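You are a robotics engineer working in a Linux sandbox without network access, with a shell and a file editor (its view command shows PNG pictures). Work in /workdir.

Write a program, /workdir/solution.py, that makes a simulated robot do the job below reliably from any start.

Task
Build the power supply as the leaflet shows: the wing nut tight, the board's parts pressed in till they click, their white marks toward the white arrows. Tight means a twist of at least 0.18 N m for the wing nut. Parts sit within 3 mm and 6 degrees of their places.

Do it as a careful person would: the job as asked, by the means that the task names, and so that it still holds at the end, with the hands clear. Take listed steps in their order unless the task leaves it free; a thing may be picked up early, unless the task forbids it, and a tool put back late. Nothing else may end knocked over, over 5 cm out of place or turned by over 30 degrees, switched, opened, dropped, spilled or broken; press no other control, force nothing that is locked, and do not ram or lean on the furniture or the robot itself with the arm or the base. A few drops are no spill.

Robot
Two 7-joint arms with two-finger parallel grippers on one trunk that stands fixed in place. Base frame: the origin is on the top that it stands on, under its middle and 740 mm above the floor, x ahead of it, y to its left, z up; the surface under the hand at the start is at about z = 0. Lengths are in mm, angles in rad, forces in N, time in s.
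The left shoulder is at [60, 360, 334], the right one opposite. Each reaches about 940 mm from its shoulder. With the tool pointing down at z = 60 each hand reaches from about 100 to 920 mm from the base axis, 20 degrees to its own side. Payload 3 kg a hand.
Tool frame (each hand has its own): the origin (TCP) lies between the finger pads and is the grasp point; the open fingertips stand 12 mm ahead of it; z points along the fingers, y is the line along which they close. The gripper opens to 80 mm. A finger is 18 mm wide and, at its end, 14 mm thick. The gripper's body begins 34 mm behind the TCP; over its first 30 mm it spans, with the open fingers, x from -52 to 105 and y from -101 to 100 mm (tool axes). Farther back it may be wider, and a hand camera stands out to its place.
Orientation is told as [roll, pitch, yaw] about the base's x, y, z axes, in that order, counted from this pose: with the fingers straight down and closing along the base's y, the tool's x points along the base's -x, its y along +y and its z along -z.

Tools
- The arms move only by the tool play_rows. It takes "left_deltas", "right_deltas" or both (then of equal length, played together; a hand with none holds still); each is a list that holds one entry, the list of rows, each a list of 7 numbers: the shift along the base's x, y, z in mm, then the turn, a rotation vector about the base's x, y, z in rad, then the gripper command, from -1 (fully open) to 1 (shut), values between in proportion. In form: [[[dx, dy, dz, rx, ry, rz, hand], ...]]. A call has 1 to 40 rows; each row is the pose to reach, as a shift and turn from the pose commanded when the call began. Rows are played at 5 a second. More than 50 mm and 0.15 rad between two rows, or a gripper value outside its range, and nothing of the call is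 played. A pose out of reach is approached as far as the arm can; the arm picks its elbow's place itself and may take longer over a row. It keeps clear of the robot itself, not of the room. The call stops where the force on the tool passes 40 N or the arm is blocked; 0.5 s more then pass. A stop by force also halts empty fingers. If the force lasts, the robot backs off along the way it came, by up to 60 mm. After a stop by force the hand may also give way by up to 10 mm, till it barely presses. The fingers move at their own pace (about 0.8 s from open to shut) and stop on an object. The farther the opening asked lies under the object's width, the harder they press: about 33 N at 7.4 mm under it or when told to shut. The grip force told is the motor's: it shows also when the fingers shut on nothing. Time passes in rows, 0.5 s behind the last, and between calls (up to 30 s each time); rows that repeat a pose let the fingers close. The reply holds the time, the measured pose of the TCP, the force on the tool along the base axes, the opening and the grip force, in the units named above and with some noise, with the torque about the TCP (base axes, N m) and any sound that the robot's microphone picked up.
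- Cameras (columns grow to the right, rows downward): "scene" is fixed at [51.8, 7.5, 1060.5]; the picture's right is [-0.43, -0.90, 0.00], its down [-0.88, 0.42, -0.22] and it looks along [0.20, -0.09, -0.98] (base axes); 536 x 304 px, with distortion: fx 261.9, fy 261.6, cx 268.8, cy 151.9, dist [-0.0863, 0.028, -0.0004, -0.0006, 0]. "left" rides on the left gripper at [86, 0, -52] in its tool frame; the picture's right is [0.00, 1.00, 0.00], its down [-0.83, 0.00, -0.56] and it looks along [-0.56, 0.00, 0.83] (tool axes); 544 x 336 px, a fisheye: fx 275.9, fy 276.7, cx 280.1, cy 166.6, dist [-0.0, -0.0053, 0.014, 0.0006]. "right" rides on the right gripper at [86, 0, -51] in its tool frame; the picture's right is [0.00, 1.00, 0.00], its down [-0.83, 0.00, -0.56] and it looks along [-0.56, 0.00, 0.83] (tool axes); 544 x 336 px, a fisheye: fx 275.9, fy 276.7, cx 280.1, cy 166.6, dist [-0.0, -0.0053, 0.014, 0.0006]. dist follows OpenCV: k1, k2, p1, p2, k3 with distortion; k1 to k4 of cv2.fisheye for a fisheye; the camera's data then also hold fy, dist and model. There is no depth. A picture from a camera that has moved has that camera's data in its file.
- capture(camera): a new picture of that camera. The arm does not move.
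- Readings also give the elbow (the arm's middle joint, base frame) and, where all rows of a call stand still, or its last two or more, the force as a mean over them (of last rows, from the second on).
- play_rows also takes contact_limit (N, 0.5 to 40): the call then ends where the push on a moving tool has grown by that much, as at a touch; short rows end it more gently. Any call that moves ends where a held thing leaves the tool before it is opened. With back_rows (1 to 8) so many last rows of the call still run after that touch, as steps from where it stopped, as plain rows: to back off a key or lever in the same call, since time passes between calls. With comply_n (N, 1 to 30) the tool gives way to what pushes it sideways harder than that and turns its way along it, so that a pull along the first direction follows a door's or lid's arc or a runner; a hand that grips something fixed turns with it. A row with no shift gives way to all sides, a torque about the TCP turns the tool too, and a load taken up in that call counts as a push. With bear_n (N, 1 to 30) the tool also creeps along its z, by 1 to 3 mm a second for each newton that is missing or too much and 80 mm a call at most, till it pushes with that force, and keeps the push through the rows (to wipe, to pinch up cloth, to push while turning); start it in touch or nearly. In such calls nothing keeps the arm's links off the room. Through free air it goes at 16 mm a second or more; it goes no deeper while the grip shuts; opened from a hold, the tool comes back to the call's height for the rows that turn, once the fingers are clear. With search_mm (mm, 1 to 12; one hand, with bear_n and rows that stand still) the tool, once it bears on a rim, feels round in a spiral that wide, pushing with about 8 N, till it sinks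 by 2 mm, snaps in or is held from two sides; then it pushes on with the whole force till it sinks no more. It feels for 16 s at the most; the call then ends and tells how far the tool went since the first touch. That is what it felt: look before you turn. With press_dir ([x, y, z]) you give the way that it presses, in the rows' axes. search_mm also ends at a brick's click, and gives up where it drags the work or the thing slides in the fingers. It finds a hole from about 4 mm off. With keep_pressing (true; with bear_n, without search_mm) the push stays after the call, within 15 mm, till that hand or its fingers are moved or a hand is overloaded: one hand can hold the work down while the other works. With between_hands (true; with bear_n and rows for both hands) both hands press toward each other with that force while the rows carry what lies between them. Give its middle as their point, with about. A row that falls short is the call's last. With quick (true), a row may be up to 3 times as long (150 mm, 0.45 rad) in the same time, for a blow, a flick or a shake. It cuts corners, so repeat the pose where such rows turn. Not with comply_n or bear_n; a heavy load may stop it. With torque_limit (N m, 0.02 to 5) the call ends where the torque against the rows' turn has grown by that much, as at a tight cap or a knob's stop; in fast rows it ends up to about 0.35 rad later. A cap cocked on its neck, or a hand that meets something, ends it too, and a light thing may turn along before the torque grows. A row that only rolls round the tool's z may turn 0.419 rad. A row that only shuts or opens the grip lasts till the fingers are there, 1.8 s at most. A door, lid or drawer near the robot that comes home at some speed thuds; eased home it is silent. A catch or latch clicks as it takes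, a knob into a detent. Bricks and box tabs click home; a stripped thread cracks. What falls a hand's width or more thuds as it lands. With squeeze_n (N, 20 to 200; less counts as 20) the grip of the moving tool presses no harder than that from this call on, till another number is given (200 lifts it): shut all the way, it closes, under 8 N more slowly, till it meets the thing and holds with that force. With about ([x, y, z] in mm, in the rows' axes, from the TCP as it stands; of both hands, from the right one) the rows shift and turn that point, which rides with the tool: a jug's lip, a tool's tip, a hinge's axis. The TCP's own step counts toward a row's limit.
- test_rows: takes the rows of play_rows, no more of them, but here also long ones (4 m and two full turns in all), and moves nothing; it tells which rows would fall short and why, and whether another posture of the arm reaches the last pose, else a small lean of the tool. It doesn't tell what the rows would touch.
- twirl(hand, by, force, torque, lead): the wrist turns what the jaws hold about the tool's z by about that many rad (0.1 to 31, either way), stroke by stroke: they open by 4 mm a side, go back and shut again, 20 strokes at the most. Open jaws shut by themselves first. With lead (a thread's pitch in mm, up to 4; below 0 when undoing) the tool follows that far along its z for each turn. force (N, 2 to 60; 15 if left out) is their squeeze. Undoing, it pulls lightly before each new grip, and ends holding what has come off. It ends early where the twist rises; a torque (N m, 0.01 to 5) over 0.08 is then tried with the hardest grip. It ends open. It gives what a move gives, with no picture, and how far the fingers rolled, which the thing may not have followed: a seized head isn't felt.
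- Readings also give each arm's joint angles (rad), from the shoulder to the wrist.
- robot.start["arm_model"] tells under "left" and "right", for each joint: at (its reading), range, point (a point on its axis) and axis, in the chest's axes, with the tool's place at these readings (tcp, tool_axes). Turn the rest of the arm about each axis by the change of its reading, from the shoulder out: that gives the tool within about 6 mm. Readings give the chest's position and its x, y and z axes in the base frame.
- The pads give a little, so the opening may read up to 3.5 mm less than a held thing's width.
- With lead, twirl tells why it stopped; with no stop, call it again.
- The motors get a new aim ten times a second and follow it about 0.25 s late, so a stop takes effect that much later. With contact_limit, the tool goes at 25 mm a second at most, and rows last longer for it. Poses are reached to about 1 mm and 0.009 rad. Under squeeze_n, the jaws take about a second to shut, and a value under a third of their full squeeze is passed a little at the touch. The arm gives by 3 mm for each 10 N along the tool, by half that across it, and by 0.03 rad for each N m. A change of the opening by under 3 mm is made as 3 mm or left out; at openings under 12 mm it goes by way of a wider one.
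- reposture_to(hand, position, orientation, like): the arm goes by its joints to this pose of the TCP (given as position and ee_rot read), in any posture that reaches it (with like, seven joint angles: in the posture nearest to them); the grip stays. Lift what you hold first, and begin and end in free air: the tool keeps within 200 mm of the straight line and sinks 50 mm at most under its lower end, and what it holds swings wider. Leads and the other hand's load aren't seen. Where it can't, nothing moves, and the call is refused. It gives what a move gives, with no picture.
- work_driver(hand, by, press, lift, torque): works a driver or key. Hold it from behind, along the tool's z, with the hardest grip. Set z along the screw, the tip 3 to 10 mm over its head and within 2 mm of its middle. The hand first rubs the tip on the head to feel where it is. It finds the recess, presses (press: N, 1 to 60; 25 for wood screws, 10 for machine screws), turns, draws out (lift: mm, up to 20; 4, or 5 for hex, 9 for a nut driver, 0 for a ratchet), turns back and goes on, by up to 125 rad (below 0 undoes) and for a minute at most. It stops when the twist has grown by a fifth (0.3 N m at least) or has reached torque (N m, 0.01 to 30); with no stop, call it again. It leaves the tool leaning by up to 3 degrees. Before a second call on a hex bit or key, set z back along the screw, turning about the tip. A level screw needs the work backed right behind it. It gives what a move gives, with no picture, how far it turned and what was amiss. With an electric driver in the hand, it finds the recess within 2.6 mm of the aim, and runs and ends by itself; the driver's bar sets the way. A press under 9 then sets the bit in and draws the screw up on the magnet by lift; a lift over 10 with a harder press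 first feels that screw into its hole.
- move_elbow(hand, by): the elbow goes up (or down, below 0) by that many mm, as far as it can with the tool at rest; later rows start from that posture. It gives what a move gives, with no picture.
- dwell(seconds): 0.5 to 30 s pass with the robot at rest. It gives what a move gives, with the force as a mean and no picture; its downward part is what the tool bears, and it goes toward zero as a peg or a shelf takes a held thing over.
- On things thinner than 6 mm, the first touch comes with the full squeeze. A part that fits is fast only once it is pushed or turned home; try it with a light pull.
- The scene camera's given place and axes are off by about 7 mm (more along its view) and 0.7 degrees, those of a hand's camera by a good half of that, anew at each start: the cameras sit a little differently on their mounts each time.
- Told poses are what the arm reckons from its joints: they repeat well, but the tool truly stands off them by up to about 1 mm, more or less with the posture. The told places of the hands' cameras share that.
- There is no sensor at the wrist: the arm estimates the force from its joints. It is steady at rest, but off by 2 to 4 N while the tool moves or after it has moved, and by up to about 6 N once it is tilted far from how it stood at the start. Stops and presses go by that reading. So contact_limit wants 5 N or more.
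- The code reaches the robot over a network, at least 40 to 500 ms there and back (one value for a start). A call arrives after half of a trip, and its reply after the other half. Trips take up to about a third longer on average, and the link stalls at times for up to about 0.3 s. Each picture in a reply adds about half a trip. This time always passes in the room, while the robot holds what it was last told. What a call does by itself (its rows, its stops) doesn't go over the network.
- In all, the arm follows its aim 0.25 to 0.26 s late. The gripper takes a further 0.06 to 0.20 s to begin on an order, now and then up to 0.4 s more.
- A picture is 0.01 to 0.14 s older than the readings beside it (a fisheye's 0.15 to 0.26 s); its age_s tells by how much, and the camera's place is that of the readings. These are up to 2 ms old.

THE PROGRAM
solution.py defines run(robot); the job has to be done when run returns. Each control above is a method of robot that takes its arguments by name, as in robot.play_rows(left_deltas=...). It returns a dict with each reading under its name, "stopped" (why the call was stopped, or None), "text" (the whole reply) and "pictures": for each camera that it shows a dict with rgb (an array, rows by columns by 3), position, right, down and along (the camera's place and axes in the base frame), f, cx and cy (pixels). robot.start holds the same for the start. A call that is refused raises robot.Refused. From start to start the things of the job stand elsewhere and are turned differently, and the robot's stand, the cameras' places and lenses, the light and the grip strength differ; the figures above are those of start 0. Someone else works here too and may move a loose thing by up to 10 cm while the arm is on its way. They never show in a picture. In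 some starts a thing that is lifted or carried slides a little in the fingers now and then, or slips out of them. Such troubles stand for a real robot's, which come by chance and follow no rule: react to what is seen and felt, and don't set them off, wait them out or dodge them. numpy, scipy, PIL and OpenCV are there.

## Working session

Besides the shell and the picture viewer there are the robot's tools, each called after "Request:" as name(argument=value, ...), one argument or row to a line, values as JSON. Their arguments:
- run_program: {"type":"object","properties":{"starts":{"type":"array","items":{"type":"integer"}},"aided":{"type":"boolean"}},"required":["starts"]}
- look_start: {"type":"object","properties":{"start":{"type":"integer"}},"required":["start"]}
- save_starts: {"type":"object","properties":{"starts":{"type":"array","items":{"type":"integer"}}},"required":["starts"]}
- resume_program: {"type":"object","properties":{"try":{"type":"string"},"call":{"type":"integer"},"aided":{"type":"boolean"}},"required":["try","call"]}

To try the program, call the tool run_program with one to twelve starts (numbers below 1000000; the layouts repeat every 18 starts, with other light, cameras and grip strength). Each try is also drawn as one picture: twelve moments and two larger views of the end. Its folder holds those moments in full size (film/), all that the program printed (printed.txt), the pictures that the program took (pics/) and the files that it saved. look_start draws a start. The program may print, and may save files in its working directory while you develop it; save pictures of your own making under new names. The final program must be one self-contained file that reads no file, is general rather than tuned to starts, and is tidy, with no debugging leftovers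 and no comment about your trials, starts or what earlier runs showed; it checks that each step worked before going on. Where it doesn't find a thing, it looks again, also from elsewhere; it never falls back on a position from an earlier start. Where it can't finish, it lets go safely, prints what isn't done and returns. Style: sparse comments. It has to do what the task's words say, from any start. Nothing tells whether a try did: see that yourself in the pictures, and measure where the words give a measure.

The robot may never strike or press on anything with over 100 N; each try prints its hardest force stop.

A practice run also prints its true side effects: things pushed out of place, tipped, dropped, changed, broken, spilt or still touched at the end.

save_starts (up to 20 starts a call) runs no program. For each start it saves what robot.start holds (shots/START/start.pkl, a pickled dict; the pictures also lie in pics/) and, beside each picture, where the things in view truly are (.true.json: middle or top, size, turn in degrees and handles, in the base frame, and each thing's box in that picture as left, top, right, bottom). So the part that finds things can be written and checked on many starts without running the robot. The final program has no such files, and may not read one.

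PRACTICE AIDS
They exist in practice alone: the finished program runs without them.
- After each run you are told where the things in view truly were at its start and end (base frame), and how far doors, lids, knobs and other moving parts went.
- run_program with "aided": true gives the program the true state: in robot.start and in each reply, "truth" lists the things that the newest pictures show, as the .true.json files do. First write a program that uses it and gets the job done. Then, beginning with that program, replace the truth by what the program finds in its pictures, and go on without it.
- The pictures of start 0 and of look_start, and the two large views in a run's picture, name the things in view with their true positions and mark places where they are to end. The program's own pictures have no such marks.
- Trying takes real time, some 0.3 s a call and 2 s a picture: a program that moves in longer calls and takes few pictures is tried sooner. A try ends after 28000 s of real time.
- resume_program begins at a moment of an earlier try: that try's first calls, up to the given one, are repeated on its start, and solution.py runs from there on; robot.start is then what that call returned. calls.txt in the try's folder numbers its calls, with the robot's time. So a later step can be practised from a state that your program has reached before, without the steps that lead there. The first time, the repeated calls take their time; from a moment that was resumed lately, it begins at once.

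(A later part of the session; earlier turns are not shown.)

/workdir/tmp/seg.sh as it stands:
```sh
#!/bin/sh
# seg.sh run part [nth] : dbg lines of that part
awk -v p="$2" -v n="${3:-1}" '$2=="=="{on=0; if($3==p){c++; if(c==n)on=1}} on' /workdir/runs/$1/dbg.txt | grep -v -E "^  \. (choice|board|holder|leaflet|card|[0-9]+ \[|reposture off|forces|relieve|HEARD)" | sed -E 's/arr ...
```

```bash
cd /workdir && cat src/80_fitting.py src/85_run.py
```

```text
# ---------------------------------------------------------------- fitting

class Assembly(Handling):
    """Puts the parts in their places."""

    def build(self):
        try:
            self.persist(self.survey, lambda: self.first_views)
            for part in self.parts:
                debug("==", part.name, round(time.process_time()), self.reply["time"])
                self.persist(lambda: self.advance(part), lambda: part.fitted is not None)
        except Failure as failure:
            print(f"Stopped: {failure}.")
        self.finish()

    def finish(self):
        """Lays down what is still held, clears the hands and tells what is not done."""
        for _ in range(3):
            with suppress(Trouble):
                self.stand_back()
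                for arm in self.arms:
                    if arm.load:
                        self.lay_down(arm)
                    self.park(arm)
                break
        undone = [f"{part.name} ({part.fault or 'not fitted'})" for part in self.parts if part.fitted is None or part.fault]
        print("Not done: " + ", ".join(undone) if undone else "The power supply is built.")

    def persist(self, step, done):
        """Repeats a step until it is done, standing back after each trouble."""
        reason, troubled = "it took too many steps", False
        for _ in range(MOST_STEPS):
            try:
                if troubled:
                    self.stand_back()
                troubled = False
                step()
            except (Trouble, IndexError, ValueError) as trouble:
                debug("TROUBLE", trouble if isinstance(trouble, Trouble) else traceback.format_exc())
                reason, troubled = trouble, True
            if done():
                return
        raise Failure(reason)

    def advance(self, part):
        """Takes the next step that brings the part nearer to its place."""
        arm = next((arm for arm in self.arms if arm.load), None)
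        if arm is None:
            return self.search(part) if part.place is None else self.fetch(part)
        if arm.load.doubtful:
            return self.examine(arm)
        if arm.load.misfits < 2 or part.name == "card":
            way = self.fitting_way(arm, arm.load)
            if way:
                return self.fit(arm, *way[1:])
            if part.name != "nut" and self.hand_over(arm):
                return None
        return self.lay_down(arm)

    def stand_back(self):
        """Draws the hands back from whatever they are near, an empty one first."""
        for arm in sorted(self.arms, key=lambda arm: arm.load is not None):
            if self.clearance(arm, arm.joints)[0] < 12:
                self.glide(arm, arm.aim @ shift(z=-70), 15)
            if not arm.load:
                self.park(arm)

    def fit(self, arm, home, postures):
        load, part, kind = arm.load, arm.load.part, arm.load.part.kind
        TAG[0] = "fit " + part.name
        in_board = inverse(self.board) @ home

        def goal(height):
            return self.board @ shift(z=height) @ in_board @ inverse(load.held)

        if not self.reach(arm, [goal(kind.travel + 50)], postures):
            load.misfits += 1
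            raise Trouble("the hand does not get above its socket")
        try:
            for height in (5, 3):
                self.sight(arm, self.check_load(arm))
                if self.room_at_home(part, goal(0), load.width)[0] < -1:
                    load.misfits += 1
                    raise Trouble("the fingers have no room at its socket")
                self.move(arm, goal(kind.travel + height))
        except Lost:
            if arm.load:
                self.stand_back()
                self.take_stock(self.overview(0))
            raise
        self.clicked = False
        seated = {"nut": self.screw, "seat": self.thread, "toroid": self.thread, "disc": self.thread}.get(part.name, self.press)
        if not seated(arm, goal):
            self.glide(arm, goal(kind.travel + 30), 10)
            raise Trouble("it did not go home")
        arm.load, part.fitted = None, in_board
        self.jaws(arm, self.room_at_home(part, goal(0), load.width)[1])
        self.glide(arm, shift(z=20) @ arm.aim, 10)
        self.glide(arm, shift(z=50) @ arm.aim)
        if part.name != "nut":
            self.verify(arm, part)

    def height(self, arm):
        """How far the held part is above its place."""
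        return (inverse(self.board) @ arm.tool @ arm.load.held)[2, 3] - arm.load.part.kind.seated

    def lower(self, arm, goal, depth):
        """Lowers the part to that height, feeling for the way in if it lands on a rim."""
        travel = arm.load.part.kind.travel
        for _ in range(3):
            self.glide(arm, goal(depth), 2, contact_limit=8)
            debug("touch", self.height(arm), (inverse(goal(0)) @ arm.tool)[:2, 3], arm.force, said(self))
            if self.height(arm) < max(travel - 2.5, 0) and arm.load.part.socket != "stud" or self.height(arm) < depth + 4:
                break
            before = self.height(arm)
            self.play(arm, [arm.aim] * 4, bear_n=12 if arm.load.part.socket == "stud" else 20, search_mm=3, press_dir=[0, 0, -1])
            debug("search", self.height(arm), (inverse(goal(0)) @ arm.tool)[:2, 3], arm.force, said(self))
            self.relieve(arm)
            if self.height(arm) > before - 1.5 or self.clicked or self.height(arm) < depth + 4:
                break
            self.board = shift(*(arm.tool - goal(0))[:2, 3]) @ self.board

    def relieve(self, arm):
        """Takes back the push that stays in the arm's give after a press."""
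        for _ in range(2):
            if arm.force[2] > 7:
                self.play(arm, [shift(z=0.3 * arm.force[2] - 0.5) @ arm.aim] * 3)
                debug("relieve", arm.force)
            arm.aim = arm.tool

    def thread(self, arm, goal):
        self.lower(arm, goal, -1.5)
        return self.height(arm) < 4 or self.misfit(arm)

    def press(self, arm, goal):
        load = arm.load
        self.lower(arm, goal, -2)
        for _ in range(2):
            if self.height(arm) < load.part.kind.travel - 1.5 or self.clicked:
                self.play(arm, [arm.aim] * 10, bear_n=30, press_dir=[0, 0, -1])
                debug("press", self.height(arm), (inverse(goal(0)) @ arm.tool)[:2, 3], arm.force, arm.opening, said(self))
                self.relieve(arm)
            if self.clicked:
                return True
        depth = self.height(arm)
        if not self.glide(arm, shift(z=8) @ arm.aim, 1, contact_limit=10) and depth < 2.5:
            debug("fast", self.height(arm), arm.force)
            self.glide(arm, goal(depth), 1, contact_limit=10)
            return True
        if depth < 2.5 and any(turned[2, 2] < 0 for turned in load.part.kind.alike):
            self.glide(arm, goal(load.part.kind.travel + 30), 5)
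            if inverse(load.held)[2, 2] < 0:
                load.held = load.held @ INVERTED
            load.part.tried = True
            raise Trouble("it is the wrong end up")
        return self.misfit(arm)

    def misfit(self, arm):
        arm.load.doubtful, arm.load.misfits = True, arm.load.misfits + 1
        return False

    def screw(self, arm, goal):
        """Sets the nut on the stud and turns it by half turns, gripping it anew for each, until it is tight."""
        load = arm.load
        self.lower(arm, goal, 3)
        if not 3.5 < self.height(arm) < 8.3:
            return self.misfit(arm)
        start, height = arm.aim, self.height(arm)
        hub = pose(carry(self.board, (*SOCKETS["stud"], load.part.kind.seated + 6.5)),
                   (turn("z", heading(start[:, 0]) - 180) @ DOWN)[:3, :3])
        for _ in range(MOST_STROKES):
            if self.tighten(arm, start):
                return True
            height = max(height - PITCH / 2, 0)
            start = shift(z=height) @ hub
            self.jaws(arm, 46)
            self.play(arm, [start @ turn("z", angle) for angle in (*np.linspace(180, 0, 9), 0)])
            self.jaws(arm, 0)
            debug("stroke", height, arm.opening)
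            if arm.opening < load.width - 5:
                break
        held, arm.load = arm.opening > load.width - 5, None
        self.jaws(arm, 46)
        self.glide(arm, shift(z=60) @ arm.aim)
        raise Failure("it does not get tight") if held else Lost("it has fallen off the stud")

    def tighten(self, arm, start):
        """Turns the nut by half a turn or until it is tight. The twist reads unsteadily, so a stop is checked."""
        def at(angle):
            return shift(z=-PITCH * angle / 360) @ start @ turn("z", angle)

        angle = 0
        while angle < 175:
            if not self.play(arm, [at(each) for each in (*np.arange(angle + 9, 180, 9), 180)], torque_limit=0.45):
                return False
            angle, twists = (heading((inverse(start) @ arm.tool)[:, 0]) + 90) % 360 - 90, []
            for _ in range(3):
                angle += 3
                self.play(arm, [at(angle)] * 3)
                twists.append(arm.moment[2])
            debug("twist", angle, twists, arm.opening, said(self))
            if np.mean(twists) > 0.42:
                return True
        return False

    def verify(self, arm, part):
        """Looks whether the part sits in its place; if it does not seem so, from other sides too."""
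        views, kind = [self.look(arm)], part.kind
        self.sight(arm, views[0])
        place = self.board @ part.fitted
        for again in (False, True):
            views = self.close_views(part, place)[0] if again else hide(views, self.in_the_way(part))
            found, share = refine(views, kind.shape, place, (1, 1, 2, 0.02, 0.02, 0.03), (6, 4, 2), "other")
            distance, angle = gap(place, read_marks(views, kind, found, MARK_MARGIN))
            debug("fitted", share, distance, angle, degs(inverse(place) @ found), truly(part, place))
            if share > 0.45 and distance < 3 and (angle < 6 or kind.round):
                return
        if share < 0.35 and not self.clicked:
            part.fitted = None
            raise Lost("it is not in its place")
        part.fault = f"seems {distance:.0f} mm and {angle:.0f} degrees off its place"


MOST_STEPS, MOST_STROKES, PITCH = 24, 34, 0.8


def run(robot):
    Assembly(robot).build()
```

```bash
cd /workdir && cat src/70_looking.py src/75_handling.py
```

```text
# ---------------------------------------------------------------- looking

def hide(views, hiding, behind=()):
    for view in views:
        view.hiding, view.behind = hiding, behind
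    return views


def far_masks(leaflet=None):
    masks = [(MAST_FOOT, np.eye(4)), (ARM_TRUNK, shift(60, 360)), (ARM_TRUNK, shift(60, -360))]
    return masks + [(LEAFLET_SHADE, leaflet)] * (leaflet is not None)


class Looking(Motion, Bench):
    """Keeps the knowledge of the bench up to date."""

    def __init__(self, robot):
        Motion.__init__(self, robot)
        Bench.__init__(self)
        self.first_views = self.first_board = self.first_things = None

    def bulk(self):
        return self.things()

    def by_reach(self, spot):
        return sorted(self.arms, key=lambda arm: -arm.side * spot[1])

    def look_from(self, arm, spot, yaw, tilt, distance):
        """A list with the view from there, empty if the arm cannot get there."""
        return [self.look(arm)] if self.reach(arm, [viewpoint(spot, yaw, tilt, distance)]) else []

    def overview(self, yaw):
        views = []
        for arm in self.arms:
            TAG[0] = "survey"
            self.park(self.other(arm))
            if not arm.load and arm.opening < 75:
                self.jaws(arm, 80)
            for x, y in ((400, 90), (230, 100), (250, 420), (420, 400)):
                views += self.look_from(arm, (x, y * arm.side, 0), yaw, 0, 420)
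        return views

    def in_the_way(self, but):
        return [thing for thing in self.things(but) if thing[0] is not WALL]

    def find_fixtures(self, views):
        """Finds the board, the leaflet and the holder, and hides them in the views. False if they do not show."""
        masks = far_masks()
        hide(views, masks)
        board = find_board(views)
        if board is None:
            return False
        if self.board is None or gap(self.board, board)[0] > 4 or gap(self.board, board)[1] > 1.5:
            self.board = board
        masks.append((BOARD_BULK, self.board))
        masks += [(part.kind.bulk, self.board @ part.fitted) for part in self.parts if part.fitted is not None]
        leaflet = find_leaflet(views)
        if leaflet is None:
            return False
        masks.append((LEAFLET_SHADE, leaflet))
        if self.wall is None:
            self.wall = wall_behind(board, leaflet)
        self.leaflet, self.holder = leaflet, find_holder(views)
        masks += [(HOLDER_BULK, self.holder)] * (self.holder is not None)
        return True

    def survey(self):
        """Finds the things on the bench, and learns how the cameras sit on the hands."""
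        for arm in self.arms:
            self.glide(arm, shift(z=max(0, 350 - arm.tool[2, 3])) @ arm.aim)
        views = []
        for yaw in SURVEY_YAWS:
            fresh = self.overview(yaw)
            for arm in self.arms:
                own = [view for view in fresh if view.hand == arm.hand]
                gains = white_balance(own) if own else 1.0
                arm.balance = arm.balance * gains
                for view in own:
                    view.rgb = (view.rgb * gains).astype(np.float32)
            views += fresh
            if self.find_fixtures(views):
                break
        else:
            raise Trouble("the board and its leaflet are not found")
        for arm in self.arms[::-1]:
            self.calibrate(arm)
        for view in views:
            view.mount = self.arms[HANDS.index(view.hand)].mount
        if self.take_stock(views):
            self.add_finds(views, True)
            self.first_views, self.first_board, self.first_things = views, self.board, self.things()

    def calibrate(self, arm):
        views, middle = [], carry(self.board, (0, -40, PCB_TOP))
        TAG[0] = "calib"
        for yaw, tilt, distance in ((0, 34, 175), (85, 25, 175), (0, 0, 200), (-85, 25, 175), (-170 * arm.side, 25, 185),
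                                    (50, 30, 195), (-50, 30, 195), (130, 20, 200), (-130, 20, 200), (180, 10, 220), (0, 20, 230)):
            fresh = self.look_from(arm, middle, yaw, tilt, distance)
            views += fresh
            if fresh and len(views) >= 5:
                count, board = fit_mount(views, self.board)
                if count >= 4:
                    arm.mount, self.board = views[0].mount, board
                    return
        raise Trouble("the board is not seen well enough")

    def loose_parts(self):
        carried = [arm.load.part for arm in self.arms if arm.load]
        return [part for part in self.parts if part.fitted is None and part not in carried]

    def take_stock(self, views):
        """Forgets the parts whose places are bare, and looks for all that are missing. False if the views are no good."""
        if not self.find_fixtures(views):
            return False
        for part in self.loose_parts():
            if part.name == "card" and self.holder is not None:
                part.place = self.card_in_holder(views)
            elif part.place is not None and evidence(best_views(views, part.place[:3, 3], 2), part.kind, part.place) < -0.3:
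                debug("forgotten", part.name)
                part.place = None
        self.add_finds(views, False)
        self.unsurveyed = False
        return True

    def add_finds(self, views, doubtful):
        loose = self.loose_parts()
        hide(views, views[0].hiding + [(part.kind.bulk, part.place) for part in loose if part.place is not None])
        missing = [part for part in loose if part.place is None]
        for part, place in zip(missing, find_parts(views, [part.kind for part in missing], doubtful) if missing else []):
            part.place = place

    def card_in_holder(self, views):
        card, slot = KINDS["card"], self.holder @ CARD_SLOT
        near = best_views(views, carry(slot, (0, 0, 12)), 3)
        place = read_marks(near, card, slot)
        debug("card", evidence(near, card, place))
        return place if self.unsurveyed or evidence(near, card, place) > 0.1 else None

    def guesses(self, part, views):
        """Places where a missing part may be: on the mat, or wherever the bench has changed since the survey."""
        if not self.take_stock(views):
            return
        yield part.place
        masks, bulks = views[0].hiding, [kind.bulk for kind in KINDS.values()]
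        hide(views, far_masks(self.leaflet) + [thing for thing in self.things(part) + self.first_things if thing[0] in bulks])
        spots = new_spots(views, self.first_views, self.board, self.first_board, 4)
        yield from (shift(*spot) @ ON_BACK for spot in spots)
        hide(views, masks)
        self.add_finds(views, True)
        yield part.place

    def search(self, part):
        """Looks over the whole bench again, until the part is found."""
        views, part.tried = [], False
        for yaw in SURVEY_YAWS:
            views += self.overview(yaw)
            for part.place in self.guesses(part, views):
                if part.place is not None:
                    with suppress(Lost):
                        self.inspect(part, guessed=True)
                        return
        raise Failure("it is nowhere to be seen")

    def close_views(self, part, place):
        """Two near views of a part from different sides, the first toward its top if it lies, and the first one's arm."""
        spot, axis, hiding = place[:3, 3], place[:3, 2], self.in_the_way(part)
        views, yaws = [], []
        TAG[0] = "inspect " + part.name
        for arm in self.by_reach(spot):
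            first = heading(-axis) if abs(axis[2]) < 0.7 and len(part.kind.spins) > 2 else heading(spot - arm.shoulder)
            first = heading(place[:3, 0]) + 30 if part.name == "card" else first
            for tilt, distance in ((36, 160), (15, 200), (52, 200), (25, 260), (55, 270)):
                for yaw in first + np.array([0, 40, -40, 110, -110, 180, 75, -75, 145, -145]):
                    if len(views) < 2 and all(np.cos(np.radians(yaw - old)) < 0.4 + 0.35 * (distance > 250) for old in yaws):
                        camera = (viewpoint(spot, yaw, tilt, distance) @ TOLD_MOUNT)[:3, 3]
                        hidden = cast([(shape, shift(*-camera) @ where) for shape, where in hiding],
                                      unit(spot - camera)[None])[0][0] < distance - 5
                        found = [] if hidden else self.look_from(arm, spot, yaw, tilt, distance)
                        views, yaws = views + found, yaws + [yaw] * len(found)
        if not views:
            part.place = None
            raise Lost("no hand gets a view of it")
        return hide(views, hiding, self.scenery(part) * self.is_raised(spot)), self.arms[HANDS.index(views[0].hand)]

    def inspect(self, part, guessed=False):
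        """Measures where a part lies. Gives the arm that is over it."""
        views, arm = self.close_views(part, part.place)
        kind, spot = part.kind, part.place[:3, 3]
        if part.name == "card" and lean(part.place) < 10:
            place, share = refine(views, kind.shape, read_marks(views, kind, part.place),
                                  (2, 2, 1.5, 0.05, 0.05, 0.05), (8, 5, 3, 2))
        else:
            place, share = locate(views, kind, spot, 9)
            if share < 0.65 or merit(views, kind, place, share) < 0.95 or guessed:
                place, share = max((place, share), locate(views, kind, spot, 27), key=lambda fit: merit(views, kind, *fit))
        debug("inspect", part.name, len(views), share, evidence(views, kind, place), place[:3, 3], lean(place), truly(part, place))
        if share < (0.5 if guessed else 0.42) or evidence(views, kind, place) < (0.2 if guessed else -0.3):
            part.place = None
            raise Lost("it is not where it was")
        part.place = min((place @ turned for turned in kind.alike), key=lambda each: gap(each, part.place)[1])
        return arm

    def sight(self, arm, view):
        """Brings the board's place up to date from a near view."""
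        view.hiding = [thing for thing in self.in_the_way(None) if thing[0] is not BOARD_BULK]
        if arm.load:
            view.hiding.append((arm.load.part.kind.bulk, view.tool @ arm.load.held))
        board, share = refine([view], BOARD, self.board, (2, 2, 0.7, 0.002, 0.002, 0.02), (8, 5, 3, 2))
        debug("board", share, degs(inverse(self.board) @ board))
        if share < 0.4:
            raise Lost("the board is not where it was")
        self.board = board

    def check_load(self, arm):
        """Measures how the part sits in the jaws. Gives the view."""
        load, view = arm.load, self.look(arm)
        kind, place = load.part.kind, view.tool @ load.held
        across = max(0.2, (load.width - arm.opening - 1.2) / 2)
        fitted, share = refine([view], kind.shape, place, (0.3, across, 1.5, 0.01, 0.03, 0.003), (6, 3, 2), "other", view.tool)
        slid, slid_share = relocate_held([view], kind, place)
        apart = np.linalg.norm(slid[:3, 3] - fitted[:3, 3]) + np.degrees(np.arccos(min(slid[:3, 2] @ fitted[:3, 2], 1))) / 3
        load.doubtful = (slid_share > share + 0.1 + 0.1 * load.examined and apart > 2
                         or (share < 0.4 or abs(arm.opening - load.width + 1) > 4) and not load.examined)
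        if kind.spins is FINE and load.held[2, 2] < -0.9 and not load.doubtful:
            spun, seen = read_held_spin(view, kind, fitted), -load.held[0, 0] > kind.mark_seen
            load.doubtful = gap(fitted, spun)[1] > 12 and load.examined < 2 or not seen and not load.examined
            debug("spin", seen, load.held[0, 0], heading((inverse(fitted) @ spun)[:, 0]), heading(spun[:, 0]) - 90)
            fitted = spun if seen else fitted
        debug("load", arm.opening, share, slid_share, "DOUBT" * bool(load.doubtful), (inverse(view.tool) @ fitted - load.held)[:3, 3], gap(place, fitted)[1], (inverse(view.tool) @ slid - load.held)[:3, 3], gap(place, slid)[1], truly(load.part, fitted))
        if load.doubtful:
            raise Trouble("it has slid in the jaws")
        load.held = inverse(view.tool) @ fitted
        return view

    def examine(self, arm):
        """Shows the held part to the other hand's camera, and measures it in the views of both."""
        load, mate = arm.load, self.other(arm)
        TAG[0] = "examine " + load.part.name
        for x, yaw in ((330, -90), (330, -60), (280, -120), (330, 0)):
            if self.reach(arm, [shift(x, 40 * arm.side, 180) @ turn("z", yaw * arm.side) @ DOWN]):
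                break
        views = [self.look(arm)]
        place = views[0].tool @ load.held
        for aside, tilt, distance in ((0, 65, 180), (30, 60, 190), (-30, 60, 190), (0, 50, 240), (40, 75, 240), (-40, 75, 240)):
            if len(views) < 2:
                views += self.look_from(mate, place[:3, 3], heading(arm.tool[:, 0]) + aside, tilt, distance)
        hide(views[1:], hand_shapes(arm.opening, arm.tool, PAD_SEEN))
        found = read_marks(views, load.part.kind, relocate_held(views, load.part.kind, place)[0], MARK_MARGIN)
        debug("examine", len(views), degs(inverse(views[0].tool) @ found @ inverse(load.held))[3:], (inverse(views[0].tool) @ found - load.held)[:3, 3], truly(load.part, found))
        load.held, load.doubtful, load.examined = inverse(views[0].tool) @ found, False, load.examined + 1
        self.park(mate)


SURVEY_YAWS = (0, 50, -50)
MARK_MARGIN = 25


# ---------------------------------------------------------------- picking up and handing over

class Handling(Looking):
    """Gets parts into the grasps in which they can be fitted."""

    def fetch(self, part):
        """Picks a part up: ready to be fitted if that can be done, else for a handover, else anyhow."""
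        nearest = self.inspect(part)
        start = level_yaw(part.place)
        finals = self.finals(part, start)
        lifts = grasps(part.kind, part.place, range(-170, 181, 10), 52, start)
        on_mat = underside(part.kind.shape, part.place) < 4
        turning = self.plan_standing if part.name == "nut" else partial(self.plan_handover, finals=finals)
        for plan, candidates in ((self.plan_fitting, finals), (turning, lifts), (self.plan_moving, lifts),
                                 (self.plan_moving, makeshifts(part, lifts) if on_mat else [])):
            candidates = [grasp for grasp in candidates if self.off_bases(part.place @ grasp.tool, grasp.width)]
            for arm in (nearest, self.other(nearest)):
                choice = plan(arm, part, candidates)
                if choice:
                    debug("plan", getattr(plan, "__name__", "plan_handover"), arm.hand, choice[0].way, choice[0].tool[:3, 3], choice[0].cost, choice[1])
                    return self.pick(arm, part, *choice)
        if not on_mat or not self.drag(part):
            raise Trouble("no hand gets at it")

    def off_bases(self, tool, opening):
        balls = hand_balls(opening)
        return self.base_room(carry(tool, balls[:, :3]), balls[:, 3]) > 4
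< truncated lines 286-291 >
...50 for yaw in range(0, 360, 180 if rolls else 30)]

        def openness(step):
            outline = carry(shift(*step + 3 * UP) @ part.place, part.kind.bulk.corners)
            room = min(shape.distance(place, outline).min() for shape, place in things)
            return min(room, 30) + min(self.base_room(outline, 0), 90) if room > 3 else -np.inf

        step = max(steps, key=lambda step: min(openness(step), openness(step / 2) + 30))
        top = shift(*part.place[:2, 3] + 0.26 * rolls * step[:2], carry(part.place, part.kind.bulk.corners)[:, 2].max())
        tools = [top @ turn("z", yaw) @ turn("y", tilt) @ DOWN @ shift(x=9 * np.sign(tilt), z=-12)
                 for tilt in (0, 15, -15, 28, -28, 35, -35) for yaw in range(0, 360, 15)]
        for tool in tools if openness(step) > 0 else []:
            stations = [shift(z=50) @ tool, tool, shift(*step / 2) @ tool, shift(*step) @ tool]
            if all(self.off_bases(each, 0) and hand_room(each, 0, things) > 3 for each in stations):
                for arm in self.by_reach(top[:3, 3]):
                    if self.postures(arm, stations):
                        debug("drag", arm.hand, step, lean(tool @ DOWN), heading(tool[:, 0]))
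                        self.jaws(arm, 0)
                        if self.reach(arm, stations):
                            self.move(arm, shift(z=6) @ tool)
                            self.glide(arm, shift(z=-3) @ tool, 1, contact_limit=5)
                            self.play(arm, blend(arm.aim, shift(*step) @ arm.aim, 20), bear_n=6, press_dir=[0, 0, -1])
                            self.glide(arm, shift(z=50) @ arm.aim, 15)
                            part.place = shift(*step * 0.6) @ part.place
                            return True
        return False

    def plan_fitting(self, arm, part, lifts):
        def fitting_cost(grasp):
            way = self.fitting_way(arm, Load(part, inverse(grasp.tool), grasp.width))
            return way[0] if way else np.inf

        return self.choose(arm, part, [lift for lift in lifts if lean(part.place @ lift.tool @ DOWN) < 35],
                           lambda grasp: 0, fitting_cost)

    def plan_handover(self, arm, part, lifts, finals):
        def square(lift):
            return [final for final in finals if (final.way[1] - lift.way[1]) % 90 == 0]

        def handover_cost(lift):
            way = self.handover_way(arm, Load(part, inverse(lift.tool), lift.width), square(lift))
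            return way[0] if way else np.inf

        return self.choose(arm, part, [lift for lift in lifts if abs(lift.tool[2, 1]) < 0.5],
                           lambda lift: min([cost for cost, _ in takeovers(lift, square(lift))], default=np.inf), handover_cost)

    def plan_standing(self, arm, part, lifts):
        def tipping_cost(lift):
            left = set_on_side(part.kind, lift, -UP)[1]
            return (left / 12) ** 2 if left <= MOST_TIP else np.inf

        return self.choose(arm, part, [lift for lift in lifts if lift.tool[2, 2] < -0.3], tipping_cost)

    def plan_moving(self, arm, part, lifts):
        return self.choose(arm, part, lifts, lambda lift: 0)

    def choose(self, arm, part, candidates, rough_cost, full_cost=lambda grasp: 0):
        """The best grasp that the arm gets into, with its opening and postures. The costs are those of what follows."""
        def postures(grasp):
            tool = part.place @ grasp.tool
            return (self.postures(arm, [tool @ shift(z=-75), tool])
                    or [(cost + 3, joints) for cost, joints in self.postures(arm, [tool @ shift(z=-40), tool])])

        options, reaching = {}, {}
        for grasp in candidates:
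            bound = min([option[0] + 1.5 for option in options.values()] + [options.get(grasp.way, [MOST_COST])[0]])
            gaps = [gap(tool, part.place @ grasp.tool) for hand, tool in part.missed if hand == arm.hand]
            cost = grasp.cost + 3 * sum(distance < 15 and angle < 25 for distance, angle in gaps)
            if cost + reaching.get(grasp.way, 0) < bound:
                cost += rough_cost(grasp)
            way_in = cost + reaching.get(grasp.way, 0) < bound and self.approach(part, grasp)
            if way_in:
                if grasp.way not in reaching:
                    reaching[grasp.way] = min([cost for cost, _ in postures(grasp)], default=np.inf)
                cost += way_in[0] + reaching[grasp.way]
                if cost < bound:
                    options[grasp.way] = (cost, grasp, way_in[1])
        choices = []
        for cost, grasp, opening in sorted(options.values(), key=lambda option: option[0])[:8]:
            ways = postures(grasp)
            following = full_cost(grasp) if ways else np.inf
            debug("choice", arm.hand, grasp.way, cost, following)
            if following < np.inf:
                choices.append((cost + following, grasp, opening, ways))
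                if len(choices) == 3 or following < 3:
                    break
        return min(choices, key=lambda choice: choice[0])[1:] if choices else None

    def fitting_way(self, arm, load):
        """The cost, the home and the postures above it for a part that is held so; None if there is no way."""
        part, grasp, ways = load.part, inverse(load.held), []
        if part.name == "nut" and load.width != part.kind.pinches[0].width:
            return None
        homes = [(self.room_at_home(part, home @ grasp, load.width)[0], home) for home in self.homes(part, load.held)]
        homes = [(crowding(room) + 0.2 * (1 + (home @ grasp)[0, 0]), home) for room, home in homes if room > 0.3]
        for cost, home in sorted(homes, key=lambda option: option[0]):
            stations = [shift(z=part.kind.travel + 50) @ home @ grasp, home @ grasp]
            stations += [home @ turn("z", -yaw) @ grasp for yaw in (100, 200) if part.name == "nut"]
            postures = self.postures(arm, stations)
            if postures:
                ways.append((cost + postures[0][0], home, postures))
                if len(ways) == 3 or postures[0][0] < 1:
                    break
        return min(ways, key=lambda way: way[0], default=None)

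    def handover_way(self, giver, load, finals):
        """The cost, the taker's grasp, and the giver's pose and postures for a handover; None if there is no way."""
        ways = []
        for cost, final in takeovers(load.grasp(), finals)[:6]:
            fitting = self.fitting_way(self.other(giver), Load(load.part, inverse(final.tool), final.width))
            meeting = fitting and self.meeting(giver, load.grasp(), final)
            if meeting:
                ways.append((cost + fitting[0] + meeting[0], final, *meeting[1:]))
                if len(ways) == 2 or fitting[0] + meeting[0] < 3:
                    break
        return min(ways, key=lambda way: way[0], default=None)

    def meeting(self, giver, lift, final):
        """Where the hands can meet: cost, the giver's pose and its postures; None if nowhere."""
        taker, (to_giver, to_taker) = self.other(giver), (-lift.tool[:3, 2], -final.tool[:3, 2])
        between = unit(to_giver - to_taker)
        upward = to_giver + to_taker + 0.2 * lift.tool[:3, 0] * (to_giver @ to_taker < -0.9)
        upward = unit(upward - between * (upward @ between))
        level = pose(axes=np.array([np.cross(between, upward) * giver.side, between * giver.side, upward]))
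        found = []
        for x, z, roll, yaw in MEETINGS:
            place = shift(x, 0, z) @ turn("z", yaw) @ turn("y", roll) @ level
            giving = self.postures(giver, [place @ lift.tool @ shift(z=-back) for back in (0, 100)])
            taking = giving and self.postures(taker, [place @ final.tool @ shift(z=-back) for back in (115, 0)], giving[0][1])
            if taking:
                found.append((giving[0][0] + taking[0][0], place @ lift.tool, giving))
                if found[-1][0] < 2.2 or len(found) == 4:
                    break
        return min(found, key=lambda option: option[0], default=None)

    def close_in(self, arm, part, expected, grasp, hiding, givers_view=None):
        """Moves the open hand onto a part in stages, looking at each, and shuts it. Gives what it then holds."""
        kind, on_mat = part.kind, not givers_view and not self.is_raised(expected[:3, 3])
        views, behind = ([givers_view], []) if givers_view else ([], self.scenery(part) * (not on_mat))
        spread = (2, 2, 2, 0.025, 0.025, 0.025) if givers_view else (1.5, 1.5, 0.4 if on_mat else 1, 0.01, 0.01, 0.03)
        background = "mat" if on_mat else "other"
        for back in (26, 0, None):
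            views = hide([self.look(arm)], hiding, behind) + views
            place = refine(views, kind.shape, expected, spread, (7, 4, 2), background)[0]
            tool, share = place @ grasp.tool, refine(views[:1], kind.shape, place, np.divide(spread, 4), (2,), background)[1]
            debug("close_in", back, share, evidence(views[:1], kind, place), degs(inverse(expected) @ place), truly(part, place))
            if share < 0.3 or back is not None and evidence(views[:1], kind, place) < -0.8:
                raise Trouble("it has gone")
            if back:
                self.move(arm, tool @ shift(z=-back), 20)
            elif back == 0 and not self.glide(arm, tool, 5, contact_limit=9):
                debug("stopped", said(self), (inverse(arm.tool) @ tool)[:3, 3])
                if gap(arm.tool, tool)[0] > 2.5:
                    raise Trouble("the fingers did not get round it")
                self.glide(arm, arm.tool @ shift(z=-0.8))
        opening, squared = arm.asked, grasp.squared or grasp
        self.jaws(arm, 0)
        astray = untwist(inverse(arm.tool) @ tool)
        debug("grip", arm.opening, grasp.width, degs(twist(astray)), self.reply[arm.hand + "_grip_force"])
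        if not max(squared.width - 4.5, 0.4) < arm.opening < squared.width + 2:
            self.jaws(arm, opening)
            raise Trouble("the jaws did not close on it as they should")
        if givers_view:
            debug("marks", degs(inverse(place) @ read_marks(views, kind, place, 40))[3:])
            place = read_marks(views, kind, place, 40)
        return twist(astray * CENTRED) @ inverse(squared.tool) @ grasp.tool @ inverse(tool) @ place

    def pick(self, arm, part, grasp, opening, postures):
        TAG[0] = "pick " + part.name
        part.missed.append((arm.hand, part.place @ grasp.tool))
        self.jaws(arm, opening)
        if not self.reach(arm, [arm.tool_at(postures[0][1])], postures):
            raise Trouble("the hand does not get above it")
        held = self.close_in(arm, part, part.place, grasp, self.in_the_way(part))
        arm.load, part.place = Load(part, held, (grasp.squared or grasp).width), None
        self.move(arm, shift(z=14) @ arm.aim, 7)
        self.glide(arm, shift(z=25) @ arm.aim @ shift(z=-45))
        part.missed.pop()
        self.check_load(arm)

    def hand_over(self, giver):
        """Passes the part to the other hand, in a grasp in which it can be fitted. False if there is no way."""
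        taker, load = self.other(giver), giver.load
        TAG[0] = "handover " + load.part.name
        closing, pointing = inverse(load.held)[:3, 1:3].T
        start = round(heading(closing if abs(closing[2]) < 0.5 else pointing))
        way = self.handover_way(giver, load, self.finals(load.part, start))
        if not way:
            return False
        _, final, giving, postures = way
        debug("handover", way[0], final.way, final.tool[:3, 3], final.cost, giving[:3, 3])
        self.jaws(taker, final.width + HANDOVER_PLAY)
        if not self.reach(giver, [giving], postures):
            return False
        view = self.check_load(giver)
        place = giver.tool @ load.held
        if hands_apart(load.grasp(), [final])[0] < 1.2:
            raise Trouble("it has slid in the jaws")
        if not self.reach(taker, [place @ final.tool @ shift(z=-back) for back in (115, 0)]):
            raise Trouble("the hands cannot meet")
        self.move(taker, place @ final.tool @ shift(z=-65))
        load.doubtful, load.misfits = True, load.misfits + 1
        held = self.close_in(taker, load.part, place, final, hand_shapes(giver.opening, giver.tool, PAD_SEEN), view)
        debug("forces", giver.force, taker.force)
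        giver.load, taker.load = None, Load(load.part, held, final.width)
        self.jaws(giver, load.width + HANDOVER_PLAY)
        self.glide(giver, giver.aim @ shift(z=-30), 10)
        self.glide(giver, giver.aim @ shift(z=-70))
        self.park(giver)
        self.check_load(taker)
        return True

    def lay_down(self, arm):
        """Lays the part on a clear spot of the mat, on the side that points away from the hand; the nut upright."""
        load, part, grasp = arm.load, arm.load.part, arm.load.grasp()
        TAG[0] = "lay " + part.name
        pointing = grasp.tool[:3, 2]
        sides = np.vstack([np.eye(3), -np.eye(3)] + [unit(pointing * (1, 1, 0))] * (not part.kind.pinches[0].yaws))
        sides = np.array([UP, -UP]) if part.socket == "stud" and part.name != "nut" else sides
        side = sides[np.argmax(sides @ pointing)]
        if part.name == "nut" and pointing[2] < -0.1 and set_on_side(part.kind, grasp, -UP)[1] <= MOST_TIP + 6:
            side = -UP
        resting, opening = set_on_side(part.kind, grasp, side)[0], load.width + 10
        debug("lay", side, set_on_side(part.kind, grasp, side)[1])
        socket = self.board @ shift(*SOCKETS[part.socket], part.kind.seated + 5) @ DOWN
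        fitter = arm if self.postures(arm, [socket @ shift(z=-part.kind.travel - 50), socket]) else self.other(arm)
        for spot in self.clear_spots(part, arm, fitter)[:60:2]:
            tools = [shift(*spot) @ turn("z", yaw) @ resting for yaw in range(0, 360, 45)]
            ways = [(self.postures(arm, [shift(z=80) @ tool, tool]), tool) for tool in tools
                    if hand_room(tool, opening, self.things(part) + FIXTURES) > 9]
            postures, tool = min(ways, key=lambda way: way[0][0][0] if way[0] else np.inf, default=([], None))
            if postures and self.reach(arm, [shift(z=80) @ tool], postures):
                self.glide(arm, shift(z=22) @ tool)
                self.glide(arm, shift(z=0.3) @ tool, 3, contact_limit=7)
                place = arm.tool @ load.held
                rest = Rotation.align_vectors([-UP], [place[:3, :3] @ side])[0].as_matrix() @ place[:3, :3]
                arm.load, part.place = None, set_down(part.kind.shape, place[:2, 3], pose(axes=rest))
                self.jaws(arm, opening)
                self.glide(arm, arm.aim @ shift(z=-75))
                return
        raise Trouble("there is no clear spot to lay it on")


MOST_COST, MOST_TIP = 16, 27
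CENTRED = (1, 0, 1, 0, 1, 0)    # the jaws centre and square what they close on
MEETINGS = [(x, z, roll, yaw) for yaw in (0, 30, -30) for x, z in ((330, 170), (390, 260), (260, 230)) for roll in (0, -35, 35)]
```

```bash
cd /workdir && tmp/seg.sh 030_start30 capacitor 1 220 | grep -v "reposture off\|choice" | head -90
```

```text
== capacitor 173 701.1
locate [(1.3, 0.8, 89), (0.4, 0.3, 90)]
inspect capacitor 2 0.8 1.7 [404.0 -268.7 13.3] 88.5 (([1.0, 0.2, 0.3]), 99.0, 90)
plan plan_handover right (0, -88, 120) [0.1 -3.0 -18.7] 0.2 37
close_in 26 0.8 1.4 [-0.3 0. 0.0 -0.0 -0.8 -0.5] (([0.7, 0.2, 0.3]), 99.0, 90)
close_in 0 0.9 1.8 [-0.1 0.3 0.2 -1.0 -1.1 -0.8] (([0.8, 0.4, -0.0]), 99.0, 90)
close_in None 0.7 1.8 [-0.3 0.7 0.2 -2.1 -1.2 -0.6 ] (([0.6, 0.5, -0.4]), 99.0, 90)
grip 23.7 24 [0.2 -0.4 -0.0 0.4 -0.9 -0.0] 44.2
SLIPPED ['stopped in row 3 (right hand): the held thing left the tool; the commanded pose is now the measured one'] [409.6 -308.9 90.9]
TROUBLE it slipped out of the jaws
locate [(1.3, 0.8, 90), (0.7, 0.4, 91)]
locate [(1.3, 0.8, 90), (1.0, 0.6, 90), (0.1, 0.2, 0), (1.1, 0.8, 91), (1.1, 0.8, 91), (0.5, 0.4, 122), (0.5, 0.4, 123), (0.7, 0.6, 103)]
inspect capacitor 2 0.8 1.8 [401.2 -282.1 11.9] 90.4 (([0.2, -0.1, -1.0]), -169.0, 90)
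locate [(1.3, 0.7, 91), (1.2, 0.7, 90), (0.1, 0.2, 0), (1.1, 0.8, 91), (0.7, 0.5, 101), (0.4, 0.4, 124), (0.5, 0.4, 87), (0.9, 0.6, 95)]
inspect capacitor 2 0.7 1.8 [401.1 -281.7 12.0] 90.5 (([0.1, 0.2, -0.9]), -169.0, 90)
plan plan_handover right (0, 139, -100) [1.8 -1.6 -15.4] 0.0 37
close_in 26 0.8 1.7 [0.2 0.2 0.0 -0.0 -0.3 -0.0] (([0.3, 0.3, -0.9]), -169.0, 90)
close_in 0 0.8 1.0 [0.8 -0.4 -0.7 -0.4 -0.5 0.0] (([0.4, -0.4, 0.0]), -169.0, 90)
close_in None 0.7 0.7 [0.6 -0.4 -0.5 -0.0 -0.5 0.1 ] (([0.2, -0.2, -0.1 ]), -169.0, 90)
grip 23.4 24 [-0.7 -0.4 -0.2 -0.0 -0.0 -0.3] 44.3
load 23.4 0.8 0.7 [0.0 0.0 -0.4] 0.5 [-0.7 0.0 -0.9] 5.4 (([0.1, -0.4 , 1.0]), -169.0, 90)
handover 1.9 (0, -11, 0) [-0. 0. 13.] 0.0 [324.9 -13.4 162.6]
load 23.4 0.7 0.8 DOUBT [-0.0 -0.1 0.1] 2.3 [0.3 0.0 -1.2] 5.0 (([0.2, -0.1, -0.3 ]), -132.0, 54)
TROUBLE it has slid in the jaws
examine 2 [-114.4 -3.0 14.2 ] [0.1 -0.0 -0.8] (([0.6, -0.7, 0.8]), 177.0, 94)
handover 1.6 (0, 324, 0) [-0. 0. 11.5] 0.0 [324.9 -13.0 162.7]
load 23.4 0.7 0.7 [0.0 0.0 -0.3] 0.4 [0.2 0.1 -0.4] 0.5 (([-0.0, -1.2, 0.8]), -133.0, 56)
close_in 26 0.4 0.5 [1.3 -0.0 0.8 0.0 -0.2 0.3] (([1.3 , 0.2, 0.2]), -133.0, 56)
close_in 0 0.5 0.5 [1.1 0.1 0.5 1.3 -0.6 2.6] (([0.9, 0.9, 0.3]), -133.0, 56)
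close_in None 0.4 0.6 [1.0 0.3 0.7 1.2 -0.5 3.1] (([0.9, 0.0, 0.5]), -133.0, 56)
grip 23.7 24 [0.3 0.0 0.5 0.0 -0.1 -0.5] 43.8
marks [-0. 0. -128.0]
spin False 0.0 4.2 -124.8
load 23.7 0.7 0.7 DOUBT [-0.0 0.3 0.0] 0.6 [-0.4 0.4 0.3] 0.8 (([-0.1, 0.9, 0.3]), -133.0, 56)
TROUBLE it has slid in the jaws
examine 2 [0.4 0.7 -6.2 ] [-0.8 0.1 0.5] (([0.2, -0.6, 0.1]), 95.0, 1)
spin False -0.0 2.0 -87.8
load 23.7 0.6 0.6 [0.0 -0.2 1.9] 1.1 [0.9 -0.2 1.2] 1.1 (([0.3, 1.7, 0.2]), -81.0, 1)
spin False -0.0 -2.6 -93.0
load 23.7 0.7 0.7 [0.0 -0.0 0.0] 0.1 [0.8 -0.0 -0.6 ] 0.1 (([0.2, 1.8, -0.5]), -82.0, 2)
touch 0.5 [-0.4 -0.5] [-1.1 0.4 7.4] []
press -0.7 [-0.4 -0.4] [-3.7 7.4 31.2] 23.7 ['heard: snap']
astray None 8.8 0.1 [-0.6 1.0 1.2 2.4 -1.3 0.9 -3.1]
fitted 0.6 1.7 6.7 [0.8 -0.1 -1.5 -0.6 -1.0 -3.6] (([-0.7, -0.7 , 0.0]), -82.0, 0)
fitted 0.6 0.7 5.1 [0.0 -0.5 -0.4 0.2 1.2 3.8] (([-0.7, -0.7 , 0.0]), -82.0, 0)
```

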